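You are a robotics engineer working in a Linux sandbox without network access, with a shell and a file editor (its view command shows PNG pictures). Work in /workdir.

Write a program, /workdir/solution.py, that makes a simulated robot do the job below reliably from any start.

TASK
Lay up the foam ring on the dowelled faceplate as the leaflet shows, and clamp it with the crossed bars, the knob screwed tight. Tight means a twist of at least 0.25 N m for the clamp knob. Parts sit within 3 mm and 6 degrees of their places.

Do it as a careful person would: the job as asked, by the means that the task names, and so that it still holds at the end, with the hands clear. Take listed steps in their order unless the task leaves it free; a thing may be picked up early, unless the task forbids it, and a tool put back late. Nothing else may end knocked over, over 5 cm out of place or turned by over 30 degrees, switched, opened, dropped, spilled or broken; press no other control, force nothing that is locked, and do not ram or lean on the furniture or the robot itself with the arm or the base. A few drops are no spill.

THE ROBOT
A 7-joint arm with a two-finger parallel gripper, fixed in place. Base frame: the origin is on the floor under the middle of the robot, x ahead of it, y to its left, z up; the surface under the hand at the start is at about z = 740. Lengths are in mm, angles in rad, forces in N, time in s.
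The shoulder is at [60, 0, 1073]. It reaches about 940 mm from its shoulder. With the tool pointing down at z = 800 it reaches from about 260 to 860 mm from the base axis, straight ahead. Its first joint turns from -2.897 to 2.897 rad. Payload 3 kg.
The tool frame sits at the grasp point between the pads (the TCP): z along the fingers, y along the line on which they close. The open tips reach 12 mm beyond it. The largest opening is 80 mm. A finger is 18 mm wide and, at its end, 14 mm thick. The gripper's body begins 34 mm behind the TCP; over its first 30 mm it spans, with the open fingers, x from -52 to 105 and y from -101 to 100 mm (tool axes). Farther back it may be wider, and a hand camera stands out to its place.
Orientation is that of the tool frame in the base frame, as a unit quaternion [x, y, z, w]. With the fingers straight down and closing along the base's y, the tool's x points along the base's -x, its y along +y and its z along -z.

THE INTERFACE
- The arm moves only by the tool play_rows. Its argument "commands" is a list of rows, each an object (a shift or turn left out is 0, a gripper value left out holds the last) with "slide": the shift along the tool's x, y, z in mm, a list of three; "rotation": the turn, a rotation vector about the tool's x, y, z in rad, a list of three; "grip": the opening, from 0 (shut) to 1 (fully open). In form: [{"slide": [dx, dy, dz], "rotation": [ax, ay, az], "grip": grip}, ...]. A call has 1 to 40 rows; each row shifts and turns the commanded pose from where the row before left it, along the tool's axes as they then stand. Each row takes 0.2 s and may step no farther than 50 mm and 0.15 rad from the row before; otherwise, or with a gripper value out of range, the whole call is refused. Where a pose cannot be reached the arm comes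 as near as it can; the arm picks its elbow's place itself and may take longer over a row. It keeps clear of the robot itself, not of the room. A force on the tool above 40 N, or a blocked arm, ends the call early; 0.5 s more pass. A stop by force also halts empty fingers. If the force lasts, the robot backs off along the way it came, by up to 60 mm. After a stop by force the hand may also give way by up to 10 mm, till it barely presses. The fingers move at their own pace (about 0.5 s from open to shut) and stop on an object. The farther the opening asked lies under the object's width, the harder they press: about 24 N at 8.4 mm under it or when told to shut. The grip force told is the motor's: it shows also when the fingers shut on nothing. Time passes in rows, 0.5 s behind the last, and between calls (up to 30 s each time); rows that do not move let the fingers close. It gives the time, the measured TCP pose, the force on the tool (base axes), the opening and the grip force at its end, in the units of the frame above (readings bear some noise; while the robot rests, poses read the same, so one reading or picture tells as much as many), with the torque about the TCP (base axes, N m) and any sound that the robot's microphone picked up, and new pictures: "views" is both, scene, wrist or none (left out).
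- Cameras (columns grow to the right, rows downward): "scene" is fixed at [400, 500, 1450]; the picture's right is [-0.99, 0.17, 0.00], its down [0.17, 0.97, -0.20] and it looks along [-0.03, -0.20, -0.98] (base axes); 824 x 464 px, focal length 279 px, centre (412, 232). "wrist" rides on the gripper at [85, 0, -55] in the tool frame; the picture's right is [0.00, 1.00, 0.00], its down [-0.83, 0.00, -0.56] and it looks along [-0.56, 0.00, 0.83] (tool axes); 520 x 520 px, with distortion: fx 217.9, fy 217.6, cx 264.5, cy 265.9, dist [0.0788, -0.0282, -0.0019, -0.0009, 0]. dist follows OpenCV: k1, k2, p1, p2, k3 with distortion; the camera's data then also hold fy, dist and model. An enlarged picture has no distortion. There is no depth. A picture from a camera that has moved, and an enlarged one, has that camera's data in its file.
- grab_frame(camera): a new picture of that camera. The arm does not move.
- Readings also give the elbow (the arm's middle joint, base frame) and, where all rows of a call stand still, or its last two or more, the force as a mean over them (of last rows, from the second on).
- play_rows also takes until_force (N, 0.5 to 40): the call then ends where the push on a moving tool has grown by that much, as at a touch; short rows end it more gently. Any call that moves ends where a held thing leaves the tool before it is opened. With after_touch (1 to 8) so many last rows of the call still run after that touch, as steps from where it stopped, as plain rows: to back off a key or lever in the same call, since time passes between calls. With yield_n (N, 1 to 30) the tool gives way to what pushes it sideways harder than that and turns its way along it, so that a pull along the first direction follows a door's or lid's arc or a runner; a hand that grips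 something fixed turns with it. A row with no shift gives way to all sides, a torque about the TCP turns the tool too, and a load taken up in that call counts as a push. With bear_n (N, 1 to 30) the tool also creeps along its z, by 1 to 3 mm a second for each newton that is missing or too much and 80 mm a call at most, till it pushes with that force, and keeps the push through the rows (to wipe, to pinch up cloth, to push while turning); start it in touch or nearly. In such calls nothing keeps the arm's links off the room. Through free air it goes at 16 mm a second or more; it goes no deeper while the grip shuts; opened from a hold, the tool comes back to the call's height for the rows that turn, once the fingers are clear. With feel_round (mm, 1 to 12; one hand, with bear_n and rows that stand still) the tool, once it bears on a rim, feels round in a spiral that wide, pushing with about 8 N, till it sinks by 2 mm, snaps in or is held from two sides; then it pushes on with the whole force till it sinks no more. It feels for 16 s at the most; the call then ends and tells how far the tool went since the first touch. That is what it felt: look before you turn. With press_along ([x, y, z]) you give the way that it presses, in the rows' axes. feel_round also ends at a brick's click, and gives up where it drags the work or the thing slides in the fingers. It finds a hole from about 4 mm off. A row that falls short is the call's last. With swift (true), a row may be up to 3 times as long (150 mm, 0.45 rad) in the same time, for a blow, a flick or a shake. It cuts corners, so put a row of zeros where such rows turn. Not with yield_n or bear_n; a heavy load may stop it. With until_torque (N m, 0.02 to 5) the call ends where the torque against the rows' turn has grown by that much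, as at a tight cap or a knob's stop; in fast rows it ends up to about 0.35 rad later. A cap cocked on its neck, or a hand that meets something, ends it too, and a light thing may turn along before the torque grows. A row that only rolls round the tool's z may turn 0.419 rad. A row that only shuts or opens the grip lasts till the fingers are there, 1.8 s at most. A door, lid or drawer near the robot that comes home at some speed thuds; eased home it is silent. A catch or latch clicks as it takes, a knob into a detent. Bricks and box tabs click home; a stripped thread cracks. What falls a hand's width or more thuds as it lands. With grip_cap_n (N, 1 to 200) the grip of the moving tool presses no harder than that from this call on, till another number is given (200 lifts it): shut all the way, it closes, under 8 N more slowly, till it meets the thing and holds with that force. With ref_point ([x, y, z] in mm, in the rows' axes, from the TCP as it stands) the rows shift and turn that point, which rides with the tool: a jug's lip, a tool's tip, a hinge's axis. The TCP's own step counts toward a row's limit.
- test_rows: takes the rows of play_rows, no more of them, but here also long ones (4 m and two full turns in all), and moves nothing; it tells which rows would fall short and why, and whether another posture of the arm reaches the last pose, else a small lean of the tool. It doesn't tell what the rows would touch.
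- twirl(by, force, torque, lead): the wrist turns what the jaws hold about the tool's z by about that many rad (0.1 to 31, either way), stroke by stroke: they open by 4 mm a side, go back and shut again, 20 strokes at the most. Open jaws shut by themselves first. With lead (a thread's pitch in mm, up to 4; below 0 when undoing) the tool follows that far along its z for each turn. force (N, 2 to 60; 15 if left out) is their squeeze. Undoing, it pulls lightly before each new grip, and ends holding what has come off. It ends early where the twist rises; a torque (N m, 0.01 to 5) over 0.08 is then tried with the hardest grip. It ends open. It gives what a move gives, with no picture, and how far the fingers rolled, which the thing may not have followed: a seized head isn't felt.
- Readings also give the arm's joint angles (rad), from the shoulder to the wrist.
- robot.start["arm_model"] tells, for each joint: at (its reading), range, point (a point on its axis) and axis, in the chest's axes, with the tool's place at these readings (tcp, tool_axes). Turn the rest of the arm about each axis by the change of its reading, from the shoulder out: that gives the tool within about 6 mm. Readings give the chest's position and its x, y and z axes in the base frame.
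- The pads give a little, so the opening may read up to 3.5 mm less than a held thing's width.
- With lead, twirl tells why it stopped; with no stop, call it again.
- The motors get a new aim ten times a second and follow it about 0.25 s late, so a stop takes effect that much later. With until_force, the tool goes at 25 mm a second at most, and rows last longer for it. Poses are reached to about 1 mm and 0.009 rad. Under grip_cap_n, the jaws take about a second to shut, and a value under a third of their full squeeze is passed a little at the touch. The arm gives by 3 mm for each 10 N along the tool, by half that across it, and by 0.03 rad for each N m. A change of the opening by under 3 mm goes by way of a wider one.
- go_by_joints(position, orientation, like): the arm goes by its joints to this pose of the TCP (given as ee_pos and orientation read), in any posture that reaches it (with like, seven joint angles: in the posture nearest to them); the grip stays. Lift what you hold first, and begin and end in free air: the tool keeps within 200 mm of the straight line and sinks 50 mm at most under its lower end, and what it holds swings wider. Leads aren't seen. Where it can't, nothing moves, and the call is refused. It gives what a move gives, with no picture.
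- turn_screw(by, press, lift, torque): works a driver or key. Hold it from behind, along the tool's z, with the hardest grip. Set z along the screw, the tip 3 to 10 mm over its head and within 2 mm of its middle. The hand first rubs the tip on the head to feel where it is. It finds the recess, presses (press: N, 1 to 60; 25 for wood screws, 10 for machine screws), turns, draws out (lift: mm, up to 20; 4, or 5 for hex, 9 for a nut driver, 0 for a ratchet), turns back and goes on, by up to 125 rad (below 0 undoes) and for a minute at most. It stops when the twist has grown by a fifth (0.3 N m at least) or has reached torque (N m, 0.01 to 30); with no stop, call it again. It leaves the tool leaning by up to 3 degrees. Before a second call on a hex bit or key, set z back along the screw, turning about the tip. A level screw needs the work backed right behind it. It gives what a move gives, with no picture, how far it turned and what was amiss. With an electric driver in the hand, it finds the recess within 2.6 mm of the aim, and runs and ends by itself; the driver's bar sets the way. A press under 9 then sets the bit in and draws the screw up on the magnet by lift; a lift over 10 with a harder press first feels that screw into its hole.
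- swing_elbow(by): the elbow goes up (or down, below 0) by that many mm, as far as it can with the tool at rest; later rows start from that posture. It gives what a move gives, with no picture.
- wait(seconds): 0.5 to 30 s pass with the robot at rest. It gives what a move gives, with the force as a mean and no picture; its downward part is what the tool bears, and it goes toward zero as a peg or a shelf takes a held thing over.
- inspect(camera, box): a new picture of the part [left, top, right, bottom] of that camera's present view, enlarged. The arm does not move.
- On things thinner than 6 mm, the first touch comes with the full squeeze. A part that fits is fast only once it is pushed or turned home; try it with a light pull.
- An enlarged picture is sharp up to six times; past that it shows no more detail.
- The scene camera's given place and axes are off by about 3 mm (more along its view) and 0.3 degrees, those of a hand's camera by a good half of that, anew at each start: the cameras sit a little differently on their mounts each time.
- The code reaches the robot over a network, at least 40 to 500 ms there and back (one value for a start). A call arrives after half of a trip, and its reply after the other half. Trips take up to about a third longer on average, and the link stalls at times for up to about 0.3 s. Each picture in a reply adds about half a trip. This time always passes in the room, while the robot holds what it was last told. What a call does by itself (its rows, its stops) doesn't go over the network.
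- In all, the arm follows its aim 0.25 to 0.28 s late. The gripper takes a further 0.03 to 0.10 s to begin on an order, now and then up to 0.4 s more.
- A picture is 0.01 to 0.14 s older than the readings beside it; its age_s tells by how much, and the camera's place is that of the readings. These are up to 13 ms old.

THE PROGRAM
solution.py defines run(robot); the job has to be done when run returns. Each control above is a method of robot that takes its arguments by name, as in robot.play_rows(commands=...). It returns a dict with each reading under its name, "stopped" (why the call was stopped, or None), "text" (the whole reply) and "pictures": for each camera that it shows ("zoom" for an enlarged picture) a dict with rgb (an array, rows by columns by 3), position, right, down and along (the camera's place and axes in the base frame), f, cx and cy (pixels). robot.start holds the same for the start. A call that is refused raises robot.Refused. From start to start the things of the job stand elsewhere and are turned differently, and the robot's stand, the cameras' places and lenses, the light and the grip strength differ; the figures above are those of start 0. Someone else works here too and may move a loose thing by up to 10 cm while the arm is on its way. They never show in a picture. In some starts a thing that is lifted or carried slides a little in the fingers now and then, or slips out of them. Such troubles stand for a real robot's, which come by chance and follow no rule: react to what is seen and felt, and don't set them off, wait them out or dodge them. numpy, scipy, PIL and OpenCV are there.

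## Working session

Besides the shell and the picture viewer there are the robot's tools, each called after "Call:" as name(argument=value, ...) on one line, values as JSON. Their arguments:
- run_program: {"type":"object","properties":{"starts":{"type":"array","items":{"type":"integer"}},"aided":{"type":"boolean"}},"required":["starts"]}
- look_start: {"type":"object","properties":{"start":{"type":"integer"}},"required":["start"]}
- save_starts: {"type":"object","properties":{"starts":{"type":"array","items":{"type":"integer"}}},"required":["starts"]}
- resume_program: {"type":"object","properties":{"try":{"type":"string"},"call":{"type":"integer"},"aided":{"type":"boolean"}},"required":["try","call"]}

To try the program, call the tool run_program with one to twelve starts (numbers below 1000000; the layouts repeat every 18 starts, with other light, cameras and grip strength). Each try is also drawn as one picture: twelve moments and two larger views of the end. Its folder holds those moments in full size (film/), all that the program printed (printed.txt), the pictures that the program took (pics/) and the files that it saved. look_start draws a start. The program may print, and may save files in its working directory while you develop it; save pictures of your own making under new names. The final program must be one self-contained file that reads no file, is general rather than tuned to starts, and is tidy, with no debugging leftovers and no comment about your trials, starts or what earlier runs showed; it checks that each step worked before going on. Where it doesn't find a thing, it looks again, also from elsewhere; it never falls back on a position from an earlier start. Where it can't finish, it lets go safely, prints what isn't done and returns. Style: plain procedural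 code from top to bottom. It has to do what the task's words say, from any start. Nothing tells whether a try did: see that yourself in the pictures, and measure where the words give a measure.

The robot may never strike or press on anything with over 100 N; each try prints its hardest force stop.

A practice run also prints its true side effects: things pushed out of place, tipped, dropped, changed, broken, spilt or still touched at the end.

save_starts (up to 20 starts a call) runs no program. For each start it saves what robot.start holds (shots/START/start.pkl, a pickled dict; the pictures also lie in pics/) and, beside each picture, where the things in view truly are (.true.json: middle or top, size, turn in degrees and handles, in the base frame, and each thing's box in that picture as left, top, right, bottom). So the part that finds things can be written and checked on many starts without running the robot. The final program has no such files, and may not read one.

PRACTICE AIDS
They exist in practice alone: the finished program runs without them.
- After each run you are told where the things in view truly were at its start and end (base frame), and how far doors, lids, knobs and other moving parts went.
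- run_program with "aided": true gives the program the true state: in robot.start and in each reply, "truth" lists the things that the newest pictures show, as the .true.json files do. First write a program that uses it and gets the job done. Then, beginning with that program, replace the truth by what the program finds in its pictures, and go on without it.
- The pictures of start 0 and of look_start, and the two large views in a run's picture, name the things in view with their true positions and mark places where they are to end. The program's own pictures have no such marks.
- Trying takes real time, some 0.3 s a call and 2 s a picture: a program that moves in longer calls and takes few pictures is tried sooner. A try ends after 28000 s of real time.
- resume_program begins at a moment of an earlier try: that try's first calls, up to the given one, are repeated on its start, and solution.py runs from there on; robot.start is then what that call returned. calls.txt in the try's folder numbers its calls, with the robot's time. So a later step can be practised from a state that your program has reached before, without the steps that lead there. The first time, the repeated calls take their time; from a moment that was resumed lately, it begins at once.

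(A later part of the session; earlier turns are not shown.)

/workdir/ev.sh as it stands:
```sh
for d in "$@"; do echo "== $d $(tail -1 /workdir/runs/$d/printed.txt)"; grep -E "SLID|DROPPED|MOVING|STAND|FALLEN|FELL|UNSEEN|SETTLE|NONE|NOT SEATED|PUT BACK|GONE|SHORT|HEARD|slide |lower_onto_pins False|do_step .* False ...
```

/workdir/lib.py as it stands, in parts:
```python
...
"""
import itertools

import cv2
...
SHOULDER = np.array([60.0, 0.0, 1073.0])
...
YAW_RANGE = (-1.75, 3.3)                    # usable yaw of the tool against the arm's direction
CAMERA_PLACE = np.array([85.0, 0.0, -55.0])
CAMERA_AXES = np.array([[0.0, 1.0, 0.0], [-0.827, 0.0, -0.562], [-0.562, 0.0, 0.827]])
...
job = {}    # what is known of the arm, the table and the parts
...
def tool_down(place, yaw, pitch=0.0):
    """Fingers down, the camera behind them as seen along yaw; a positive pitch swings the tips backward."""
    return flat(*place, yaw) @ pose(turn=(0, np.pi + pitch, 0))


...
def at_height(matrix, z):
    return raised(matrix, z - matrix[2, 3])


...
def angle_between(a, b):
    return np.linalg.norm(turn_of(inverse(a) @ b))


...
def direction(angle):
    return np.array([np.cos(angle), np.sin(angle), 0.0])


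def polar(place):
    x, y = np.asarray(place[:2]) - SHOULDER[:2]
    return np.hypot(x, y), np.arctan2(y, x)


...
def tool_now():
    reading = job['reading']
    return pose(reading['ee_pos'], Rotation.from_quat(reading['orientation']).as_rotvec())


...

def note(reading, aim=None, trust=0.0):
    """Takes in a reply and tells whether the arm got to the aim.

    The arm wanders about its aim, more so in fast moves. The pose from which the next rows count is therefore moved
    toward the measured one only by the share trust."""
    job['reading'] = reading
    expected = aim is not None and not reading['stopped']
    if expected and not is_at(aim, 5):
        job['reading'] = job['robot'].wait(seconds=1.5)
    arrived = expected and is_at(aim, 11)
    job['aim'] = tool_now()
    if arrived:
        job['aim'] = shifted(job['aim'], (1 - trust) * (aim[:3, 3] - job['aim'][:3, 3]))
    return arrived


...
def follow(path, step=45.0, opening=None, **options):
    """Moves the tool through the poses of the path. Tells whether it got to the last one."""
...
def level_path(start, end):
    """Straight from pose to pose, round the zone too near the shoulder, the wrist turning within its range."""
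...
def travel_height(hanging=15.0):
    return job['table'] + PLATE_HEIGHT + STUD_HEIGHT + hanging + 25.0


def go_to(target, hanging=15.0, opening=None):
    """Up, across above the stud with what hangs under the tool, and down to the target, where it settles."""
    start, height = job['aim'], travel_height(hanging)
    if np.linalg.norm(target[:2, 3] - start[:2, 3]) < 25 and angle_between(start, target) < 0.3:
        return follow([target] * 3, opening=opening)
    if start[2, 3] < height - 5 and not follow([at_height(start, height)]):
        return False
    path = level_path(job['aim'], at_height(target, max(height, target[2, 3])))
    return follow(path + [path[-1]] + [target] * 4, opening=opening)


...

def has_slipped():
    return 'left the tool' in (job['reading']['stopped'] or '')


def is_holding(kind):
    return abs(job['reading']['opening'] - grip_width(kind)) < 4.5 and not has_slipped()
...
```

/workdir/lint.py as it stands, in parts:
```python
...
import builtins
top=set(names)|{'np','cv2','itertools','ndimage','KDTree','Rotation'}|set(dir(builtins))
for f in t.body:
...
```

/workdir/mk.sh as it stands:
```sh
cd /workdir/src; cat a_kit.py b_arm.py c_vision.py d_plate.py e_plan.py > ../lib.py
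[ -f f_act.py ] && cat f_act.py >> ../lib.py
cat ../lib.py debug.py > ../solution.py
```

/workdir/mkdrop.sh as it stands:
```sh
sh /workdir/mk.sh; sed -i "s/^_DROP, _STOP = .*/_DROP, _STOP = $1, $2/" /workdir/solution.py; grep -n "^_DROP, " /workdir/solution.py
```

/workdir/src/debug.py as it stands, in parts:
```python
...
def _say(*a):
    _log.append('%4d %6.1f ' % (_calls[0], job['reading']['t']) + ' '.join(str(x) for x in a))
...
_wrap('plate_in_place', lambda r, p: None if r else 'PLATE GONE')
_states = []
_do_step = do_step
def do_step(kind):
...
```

```bash
cd /workdir; python3 - <<'E'
p='src/b_arm.py'; s=open(p).read()
old=s[s.index('def go_to('):]
new='''def is_twisted():
    """Tells whether the arm, which picks its elbow's place itself, is winding up toward the stop of a joint."""
    angles = job['reading']['joint angles']
    return abs(angles[2]) > 1.0 or abs(angles[4]) > 2.0


def untwist(lowest):
    """Brings the arm back to its plain posture, the elbow up, with the tool kept well above that height."""
    azimuth = polar(job['aim'][:3, 3])[1]
    home = at_height(tool_down(SHOULDER + 450 * direction(azimuth), azimuth), lowest + 170)
    if not follow([at_height(job['aim'], home[2, 3])]):
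        follow(level_path(job['aim'], home))
    if tool_now()[2, 3] > lowest + 50:
        orientation = Rotation.from_matrix(home[:3, :3]).as_quat()
        with contextlib.suppress(job['robot'].Refused):
            note(job['robot'].go_by_joints(position=home[:3, 3].tolist(), orientation=orientation.tolist(),
                                           like=[float(azimuth), *PLAIN_POSTURE]))


def go_to(target, hanging=15.0, opening=None):
    """Up, across above the stud with what hangs under the tool, and down to the target, where it settles."""
    height = travel_height(hanging)
    if np.linalg.norm(target[:2, 3] - job['aim'][:2, 3]) < 25 and angle_between(job['aim'], target) < 0.3:
        return follow([target] * 3, opening=opening)
    for _ in range(2):
        if job['aim'][2, 3] < height - 5 and not follow([at_height(job['aim'], height)]):
            break
        if is_twisted():
            untwist(height)
        path = level_path(job['aim'], at_height(target, max(height, target[2, 3])))
        if follow(path + [path[-1]] + [target] * 4, opening=opening):
            return True
        if has_slipped() or not is_twisted():
            break
    return False


'''
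s=s.replace(old,new)
s=s.replace('''def note(reading,''','''def has_slipped():
    return 'left the tool' in (job['reading']['stopped'] or '')


def note(reading,''')
open(p,'w').write(s)
p='src/f_act.py'; s=open(p).read()
s=s.replace('''def has_slipped():
    return 'left the tool' in (job['reading']['stopped'] or '')


''','')
open(p,'w').write(s)
p='src/a_kit.py'; s=open(p).read()
s=s.replace("import itertools\n","import contextlib\nimport itertools\n")
s=s.replace("CAMERA_PLACE = ","PLAIN_POSTURE = (-0.2, 0.0, 2.2, 0.0, 1.1, 0.0)     # all joints but the first\nCAMERA_PLACE = ",1)
open(p,'w').write(s)
p='src/debug.py'; s=open(p).read()
s=s.replace("_states = []\n","""_untwist = untwist
def untwist(lowest):
    before = job['reading']['joint angles']
    _untwist(lowest)
    _say('UNTWIST', bool(job['carried']), before, '->', job['reading']['joint angles'], job['reading']['stopped'])
_states = []
""",1)
open(p,'w').write(s)
s=open('lint.py').read().replace("'itertools',","'itertools','contextlib',"); open('lint.py','w').write(s)
s=open('ev.sh').read().replace('SLID|','UNTWIST|SLID|'); open('ev.sh','w').write(s)
E
sh mk.sh; python3 lint.py; tail -8 src/b_arm.py; head -5 src/c_vision.py; grep -n -B3 "^# ---.*pictures" lib.py
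```

```text
unused []
1861 lines
        path = level_path(job['aim'], at_height(target, max(height, target[2, 3])))
        if follow(path + [path[-1]] + [target] * 4, opening=opening):
            return True
        if has_slipped() or not is_twisted():
            break
    return False


# ---------------------------------------------------------------- pictures

def make_view(picture, on_hand):
    """An undistorted picture with its camera, its colour gradients and the mask of what the hand leaves free."""
    placed = pose(picture['position'])
494-    return False
495-
496-
497:# ---------------------------------------------------------------- pictures
```

```bash
cd /workdir; sh mkdrop.sh "[]" 99; cat >> solution.py <<'E'

def is_twisted():
    angles = job['reading']['joint angles']
    return abs(angles[2]) > 0.3 or abs(angles[4]) > 2.0
E
```

```text
1948:_DROP, _STOP = [], 99
```

Call:
run_program(starts=[148,6,12])

```text
start 148: the program ran to its end; ended at 1172 s after 492 calls; force stops 0; side effects: none; picture: runs/054_start148/film.png
truly, at the start (base frame, mm): green foam segment middle [399.0, 451.0, 752.0], turned -3.0 degrees; green foam segment middle [650.0, 545.0, 752.0], turned 13.0 degrees; green foam segment middle [400.0, -94.0, 752.0], turned -179.0 degrees; green foam segment middle [590.0, 42.0, 752.0], turned 178.0 degrees; cream foam segment middle [417.0, 538.0, 752.0], turned 0.0 degrees; cream foam segment middle [656.0, 651.0, 752.0], turned -4.0 degrees; cream foam segment middle [392.0, 83.0, 752.0], turned 178.0 degrees; cream foam segment middle [589.0, -41.0, 752.0], turned 178.0 degrees; pink foam segment middle [455.0, 636.0, 752.0], turned 5.0 degrees; pink foam segment middle [585.0, 433.0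, 752.0], turned 3.0 degrees; pink foam segment middle [415.0, -13.0, 752.0], turned -177.0 degrees; pink foam segment middle [595.0, -172.0, 752.0], turned -95.0 degrees; centre prop middle [661.0, 237.0, 777.0], turned -92.0 degrees; plain clamp bar middle [421.0, 726.0, 750.0], turned -166.0 degrees; blue clamp bar middle [425.0, -240.0, 750.0], turned 75.0 degrees; thick washer middle [712.0, 93.0, 745.0], turned -18.0 degrees
truly, at the end (base frame, mm): green foam segment middle [415.0, 205.0, 774.0], turned 135.0 degrees; green foam segment middle [415.0, 314.0, 774.0], turned 45.0 degrees; green foam segment middle [524.0, 314.0, 774.0], turned -45.0 degrees; green foam segment middle [524.0, 205.0, 774.0], turned -135.0 degrees; cream foam segment middle [470.0, 335.0, 799.0], turned 0.0 degrees; cream foam segment middle [544.0, 260.0, 799.0], turned -90.0 degrees; cream foam segment middle [395.0, 260.0, 799.0], turned 90.0 degrees; cream foam segment middle [470.0, 184.0, 799.0], turned -180.0 degrees; pink foam segment middle [418.0, 311.0, 824.0], turned 45.0 degrees; pink foam segment middle [418.0, 208.0, 824.0], turned 135.0 degrees; pink foam segment middle [522.0, 208.0, 824.0], turned -135.0 degrees; pink foam segment middle [522.0, 312.0, 824.0], turned -45.0 degrees; centre prop middle [470.0, 260.0, 799.0], turned -48.0 degrees; plain clamp bar middle [471.0, 259.0, 847.0], turned 90.0 degrees; blue clamp bar middle [470.0, 260.0, 847.0], turned 0.0 degrees; thick washer middle [470.0, 259.0, 862.0], turned 72.0 degrees
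The ring is laid up and clamped tight.
cpu 103 views 103 placed 17

start 6: the program ran to its end; ended at 869 s after 441 calls; force stops 0; side effects: none; picture: runs/054_start6/film.png
truly, at the start (base frame, mm): green foam segment middle [525.0, 28.0, 752.0], turned -54.0 degrees; green foam segment middle [889.0, 152.0, 752.0], turned 162.0 degrees; green foam segment middle [200.0, -440.0, 752.0], turned -41.0 degrees; green foam segment middle [409.0, -384.0, 752.0], turned 133.0 degrees; cream foam segment middle [587.0, 92.0, 752.0], turned -43.0 degrees; cream foam segment middle [693.0, -22.0, 752.0], turned -138.0 degrees; cream foam segment middle [248.0, -217.0, 752.0], turned 150.0 degrees; cream foam segment middle [322.0, -424.0, 752.0], turned 143.0 degrees; pink foam segment middle [647.0, 148.0, 752.0], turned -45.0 degrees; pink foam segment middle [730.0, -131.0, 752.0], turned -150.0 degrees; pink foam segment middle [95.0, -304.0, 752.0], turned 41.0 degrees; pink foam segment middle [422.0, -581.0, 752.0], turned 54.0 degrees; centre prop middle [542.0, -306.0, 777.0], turned 137.0 degrees; plain clamp bar middle [771.0, 130.0, 750.0], turned -43.0 degrees; blue clamp bar middle [73.0, -511.0, 750.0], turned 169.0 degrees; thick washer middle [619.0, -242.0, 745.0], turned -20.0 degrees
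truly, at the end (base frame, mm): green foam segment middle [369.0, -149.0, 774.0], turned 90.0 degrees; green foam segment middle [446.0, -71.0, 774.0], turned 0.0 degrees; green foam segment middle [445.0, -226.0, 774.0], turned 180.0 degrees; green foam segment middle [522.0, -149.0, 774.0], turned -90.0 degrees; cream foam segment middle [392.0, -96.0, 799.0], turned 45.0 degrees; cream foam segment middle [392.0, -202.0, 799.0], turned 135.0 degrees; cream foam segment middle [498.0, -202.0, 799.0], turned -135.0 degrees; cream foam segment middle [498.0, -95.0, 799.0], turned -45.0 degrees; pink foam segment middle [519.0, -149.0, 824.0], turned -90.0 degrees; pink foam segment middle [446.0, -222.0, 824.0], turned 180.0 degrees; pink foam segment middle [446.0, -75.0, 824.0], turned 0.0 degrees; pink foam segment middle [372.0, -149.0, 824.0], turned 90.0 degrees; centre prop middle [445.0, -149.0, 799.0], turned 90.0 degrees; plain clamp bar middle [445.0, -149.0, 847.0], turned -135.0 degrees; blue clamp bar middle [446.0, -149.0, 847.0], turned 135.0 degrees; thick washer middle [445.0, -149.0, 862.0], turned -20.0 degrees
The ring is laid up and clamped tight.
cpu 30 views 80 placed 17

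start 12: the program ran to its end; ended at 876 s after 420 calls; force stops 0; side effects: none; picture: runs/054_start12/film.png
truly, at the start (base frame, mm): green foam segment middle [488.0, -336.0, 752.0], turned -91.0 degrees; green foam segment middle [580.0, -532.0, 752.0], turned -88.0 degrees; green foam segment middle [-47.0, -354.0, 752.0], turned 90.0 degrees; green foam segment middle [136.0, -522.0, 752.0], turned 88.0 degrees; cream foam segment middle [593.0, -353.0, 752.0], turned -96.0 degrees; cream foam segment middle [662.0, -535.0, 752.0], turned -92.0 degrees; cream foam segment middle [129.0, -321.0, 752.0], turned 92.0 degrees; cream foam segment middle [40.0, -535.0, 752.0], turned 89.0 degrees; pink foam segment middle [825.0, -405.0, 752.0], turned -86.0 degrees; pink foam segment middle [496.0, -535.0, 752.0], turned -92.0 degrees; pink foam segment middle [41.0, -345.0, 752.0], turned 91.0 degrees; pink foam segment middle [-51.0, -576.0, 752.0], turned -77.0 degrees; centre prop middle [413.0, -650.0, 777.0], turned 174.0 degrees; plain clamp bar middle [743.0, -471.0, 750.0], turned -88.0 degrees; blue clamp bar middle [-200.0, -404.0, 750.0], turned -164.0 degrees; thick washer middle [397.0, -583.0, 745.0], turned 106.0 degrees
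truly, at the end (base frame, mm): green foam segment middle [256.0, -366.0, 774.0], turned 45.0 degrees; green foam segment middle [255.0, -475.0, 774.0], turned 135.0 degrees; green foam segment middle [364.0, -475.0, 774.0], turned -135.0 degrees; cream foam segment middle [385.0, -420.0, 799.0], turned -90.0 degrees; cream foam segment middle [309.0, -345.0, 799.0], turned 0.0 degrees; cream foam segment middle [310.0, -495.0, 799.0], turned -180.0 degrees; cream foam segment middle [235.0, -420.0, 799.0], turned 90.0 degrees; pink foam segment middle [258.0, -472.0, 824.0], turned 135.0 degrees; pink foam segment middle [362.0, -368.0, 824.0], turned -45.0 degrees; pink foam segment middle [361.0, -471.0, 824.0], turned -135.0 degrees; pink foam segment middle [258.0, -368.0, 824.0], turned 45.0 degrees; centre prop middle [310.0, -421.0, 799.0], turned -51.0 degrees; plain clamp bar middle [311.0, -420.0, 847.0], turned -180.0 degrees; blue clamp bar middle [310.0, -420.0, 847.0], turned 90.0 degrees; thick washer middle [309.0, -420.0, 862.0], turned -28.0 degrees; clamp knob middle [310.0, -420.0, 881.0], turned 61.0 degrees
The ring is laid up and clamped tight.
cpu 30 views 80 placed 17
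```

```bash
cd /workdir; N=30 W=190 bash ev.sh 054_start148 054_start6 054_start12
```

```text
== 054_start148 cpu 103 views 103 placed 17
  23   65.4 UNTWIST False [0.155, -0.087, -0.414, 2.07, -0.037, 1.351, 0.028] -> [-0.367, -0.314, 0.087, 2.349, 0.031, 1.105, -0.03] None
  33   84.6 UNTWIST True [0.056, 0.4, 0.36, 1.775, -0.155, 0.998, 0.304] -> [0.361, -0.344, 0.014, 2.222, 0.003, 1.264, 0.0] None
  99  208.2 fit_held SLID green shift [ 0.7  -0.41  2.83] turn [0.08 0.09 0.38] met 0.98
 122  246.7 follow SHORT z 932.3 err [ 0.44  0.54 -1.68] rot [-3.87  2.24 -0.01] F [-0.2, 0.0, 0.5] | stopped in row 4: the held thing left the tool; th
 127  254.6 UNTWIST False [0.061, -0.576, -0.375, 2.801, -0.264, 0.897, 0.031] -> [-0.429, -0.312, 0.12, 2.346, 0.042, 1.107, -0.035] None
 129  258.9 seen_on_pins FELL False
 131  263.6 UNTWIST False [0.037, 0.227, 0.553, 2.046, -0.119, 1.204, 0.091] -> [0.454, -0.314, 0.105, 2.349, 0.037, 1.105, -0.026] None
 135  271.0 find_parts FALLEN green [(array([394.14, -87.55, 765.48]), 0.0, 1.0)]
 147  320.6 UNTWIST True [0.068, -0.394, -0.389, 2.857, -0.246, 0.668, -0.045] -> [-0.387, -0.319, 0.103, 2.325, 0.035, 1.136, -0.028] None
 162  349.0 UNTWIST False [0.206, 0.284, 0.403, 2.129, -0.176, 0.759, -1.649] -> [0.454, -0.312, 0.136, 2.346, 0.044, 1.107, -0.037] None
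 170  367.1 follow SHORT z 934.0 err [0.66 0.52 0.02] rot [-1.93  6.03 -1.99] F [0.6, -0.5, 0.3] | stopped in row 4: the held thing left the tool; th
 175  377.8 UNTWIST False [0.635, -0.6, -0.438, 2.8, -0.302, 0.922, -2.665] -> [0.194, -0.312, 0.024, 2.346, 0.01, 1.11, -0.01] None
 177  380.9 seen_on_pins FELL False
 181  388.1 find_parts FALLEN cream [(array([393.21,  76.89, 765.48]), 0.0, 0.97), (array([589.23, -42.77, 765.48]), 0.0, 0.84)]
 193  434.0 UNTWIST True [0.606, -0.429, -0.457, 2.878, -0.293, 0.681, -2.683] -> [0.19, -0.319, 0.016, 2.328, 0.005, 1.131, -0.01] None
 261  564.7 slide cream [-70.71 -70.71   0.  ] lean 0.60
 263  572.5 UNTWIST False [1.124, 0.557, -0.368, 1.468, 0.182, 1.349, -0.11] -> [0.73, -0.318, 0.099, 2.351, 0.033, 1.101, -0.028] None
 351  734.5 follow SHORT z 933.6 err [-1.35 -0.41 -0.38] rot [-0.23 -5.66  2.81] F [-0.2, -0.1, -0.4] | stopped in row 4: the held thing left the tool; th
 356  743.3 UNTWIST False [0.168, 0.169, -0.494, 2.073, 0.108, 0.923, 1.269] -> [-0.417, -0.318, 0.099, 2.351, 0.037, 1.103, -0.026] None
 358  747.6 seen_on_pins FELL False
 360  752.4 UNTWIST False [0.049, 0.232, 0.538, 2.04, -0.112, 1.208, 0.082] -> [0.45, -0.312, 0.105, 2.344, 0.038, 1.108, -0.031] None
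 364  760.1 find_parts FALLEN pink [(array([ 598.59, -171.8 ,  765.48]), 0.0, 1.0)]
 376  794.0 UNTWIST True [0.141, 0.274, -0.457, 2.124, 0.169, 0.78, 1.208] -> [-0.386, -0.319, 0.075, 2.327, 0.021, 1.133, -0.01] None
 378  798.5 fit_held SLID pink shift [-0.65 -0.24  9.98] turn [ 0.26 -0.01  0.36] met 0.79
 393  825.7 UNTWIST False [0.033, 0.298, 0.576, 2.145, -0.241, 0.757, 1.55] -> [0.463, -0.314, 0.126, 2.347, 0.038, 1.105, -0.031] None
 403  847.8 follow SHORT z 1056.9 err [ -0.56  -2.95 -42.08] rot [1.99 0.24 0.  ] F [-0.7, 1.0, -0.9] | None
 405  854.5 UNTWIST True [0.916, 1.009, 0.45, 0.937, -0.4, 1.271, -2.087] -> [1.114, -0.316, 0.033, 2.339, 0.012, 1.119, -0.014] None
 428  899.9 UNTWIST True [0.461, -0.204, -0.979, 2.62, -0.255, 0.66, -1.616] -> [-0.508, -0.316, 0.021, 2.339, 0.005, 1.117, -0.012] None
 445  930.9 UNTWIST False [-0.052, 0.166, 0.569, 2.314, -0.133, 0.677, 0.614] -> [0.408, -0.316, 0.105, 2.349, 0.035, 1.107, -0.03] None
== 054_start6 cpu 30 views 80 placed 17
  13   22.9 UNTWIST False [-0.155, -0.611, -0.386, 2.862, -0.086, 0.853, -1.456] -> [-0.468, -0.311, 0.017, 2.347, 0.01, 1.103, -0.007] None
  21   45.0 UNTWIST False [-0.524, -0.295, 0.309, 2.288, 0.08, 1.332, -0.087] -> [-0.291, -0.312, 0.098, 2.347, 0.033, 1.107, -0.028] None
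  27   64.7 UNTWIST False [-0.771, -0.093, -0.461, 2.082, -0.04, 1.34, 0.035] -> [-1.215, -0.314, -0.03, 2.351, -0.009, 1.101, 0.005] None
  58  121.4 follow SHORT z 1067.1 err [ -1.12  -2.34 -36.36] rot [-0.59 -1.89  0.08] F [-0.7, -0.4, -0.5] | None
  60  127.6 UNTWIST True [-0.037, 1.065, 0.536, 0.908, -0.723, 1.143, -2.056] -> [0.185, -0.321, 0.003, 2.33, 0.005, 1.129, -0.002] None
 102  184.1 UNTWIST False [0.049, -0.454, -0.606, 2.904, -0.429, 0.651, -1.738] -> [-0.478, -0.311, 0.016, 2.347, 0.002, 1.105, 0.0] None
 112  204.8 UNTWIST True [-0.469, 0.054, -0.372, 2.4, 0.031, 0.696, -2.906] -> [-0.944, -0.319, 0.093, 2.327, 0.031, 1.134, -0.026] None
 126  224.7 UNTWIST False [-0.817, 0.094, 0.468, 2.386, -0.08, 0.677, 1.553] -> [-0.436, -0.312, 0.079, 2.347, 0.03, 1.107, -0.026] None
 136  240.8 UNTWIST True [-0.806, 0.047, -0.421, 2.407, 0.026, 0.698, -0.105] -> [-1.314, -0.318, 0.082, 2.325, 0.028, 1.136, -0.019] None
 179  304.4 UNTWIST False [-0.827, 0.094, 0.431, 2.403, -0.058, 0.651, -1.415] -> [-0.463, -0.311, 0.063, 2.347, 0.021, 1.103, -0.017] None
 210  350.5 UNTWIST True [-0.161, 0.18, 0.344, 2.243, -0.084, 0.731, 0.995] -> [0.162, -0.319, 0.021, 2.33, 0.007, 1.129, 0.0] None
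 226  372.9 UNTWIST False [0.038, -0.386, -0.353, 2.89, -0.216, 0.641, -0.894] -> [-0.365, -0.312, 0.091, 2.347, 0.03, 1.105, -0.024] None
 236  388.5 UNTWIST True [-0.661, 0.08, -0.37, 2.372, 0.047, 0.693, -0.424] -> [-1.136, -0.319, 0.094, 2.328, 0.03, 1.133, -0.028] None
 258  426.8 UNTWIST True [-1.211, -0.525, -0.379, 2.958, -0.293, 0.7, -2.314] -> [-1.559, -0.321, 0.031, 2.33, 0.012, 1.131, -0.01] None
 277  451.1 UNTWIST False [-0.702, -0.309, 0.569, 2.801, 0.274, 0.623, -0.649] -> [-0.302, -0.312, 0.106, 2.346, 0.033, 1.11, -0.03] None
 307  499.2 UNTWIST True [-0.099, 0.36, 0.386, 1.988, -0.178, 0.827, -2.1] -> [0.243, -0.319, 0.024, 2.328, 0.01, 1.134, -0.012] None
 321  520.2 UNTWIST False [0.129, 0.056, -0.414, 2.44, 0.024, 0.649, -2.014] -> [-0.382, -0.314, 0.087, 2.349, 0.028, 1.103, -0.021] None
 352  568.1 UNTWIST True [-0.045, 0.637, 0.34, 1.564, -0.241, 0.99, -2.016] -> [0.209, -0.314, 0.019, 2.337, 0.005, 1.121, -0.003] None
 370  593.6 UNTWIST False [0.068, -0.08, -0.351, 2.606, -0.051, 0.625, -1.019] -> [-0.372, -0.311, 0.089, 2.346, 0.026, 1.107, -0.021] None
 380  611.1 UNTWIST True [-0.798, 0.164, -0.668, 2.313, 0.164, 0.712, -1.396] -> [-1.574, -0.319, 0.099, 2.34, 0.037, 1.117, -0.037] None
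 395  634.2 UNTWIST False [-1.073, -0.033, 0.67, 2.546, 0.042, 0.625, 0.353] -> [-0.457, -0.312, 0.047, 2.349, 0.014, 1.101, -0.016] None
== 054_start12 cpu 30 views 80 placed 17
   5    8.2 UNTWIST False [-0.614, 0.454, -0.49, 1.695, 0.168, 1.552, -0.133] -> [-1.084, -0.311, 0.051, 2.346, 0.014, 1.107, -0.009] None
  25   62.4 UNTWIST False [-1.51, -0.056, -0.34, 2.044, -0.024, 1.351, 0.019] -> [-1.806, -0.312, -0.047, 2.347, -0.021, 1.107, 0.016] None
  49  109.8 UNTWIST False [-1.623, 0.072, 0.581, 2.428, -0.08, 0.651, -1.004] -> [-1.091, -0.314, 0.051, 2.347, 0.017, 1.107, -0.016] None
 135  245.7 UNTWIST False [-1.464, 0.3, 0.475, 2.121, -0.202, 0.759, -1.644] -> [-1.073, -0.312, 0.07, 2.347, 0.023, 1.105, -0.019] None
 170  301.5 UNTWIST True [-1.662, -0.435, 0.316, 2.892, 0.206, 0.675, -0.143] -> [-1.353, -0.318, -0.033, 2.327, -0.012, 1.133, 0.012] None
 217  371.5 UNTWIST True [-1.155, 0.182, -0.466, 2.251, 0.126, 0.733, -0.124] -> [-1.682, -0.321, 0.054, 2.328, 0.017, 1.134, -0.016] None
 243  415.7 UNTWIST True [-0.752, 1.044, 0.599, 1.031, -0.874, 0.927, -2.251] -> [-0.482, -0.319, 0.033, 2.328, 0.01, 1.134, -0.014] None
 258  438.0 UNTWIST False [-0.763, 0.361, -0.307, 1.974, -0.211, 1.101, -0.705] -> [-1.196, -0.314, 0.058, 2.349, 0.021, 1.101, -0.014] None
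 290  491.6 UNTWIST True [-0.614, 0.621, -0.323, 1.569, 0.227, 0.991, 0.6] -> [-1.0, -0.319, 0.112, 2.325, 0.038, 1.136, -0.031] None
 357  599.1 UNTWIST True [-1.253, -0.086, -0.838, 2.553, -0.098, 0.651, -2.299] -> [-2.131, -0.318, 0.045, 2.339, 0.019, 1.117, -0.017] None
 375  625.9 UNTWIST False [-1.627, 0.182, 0.555, 2.3, -0.148, 0.695, 0.613] -> [-1.194, -0.312, 0.112, 2.346, 0.04, 1.11, -0.037] None
```

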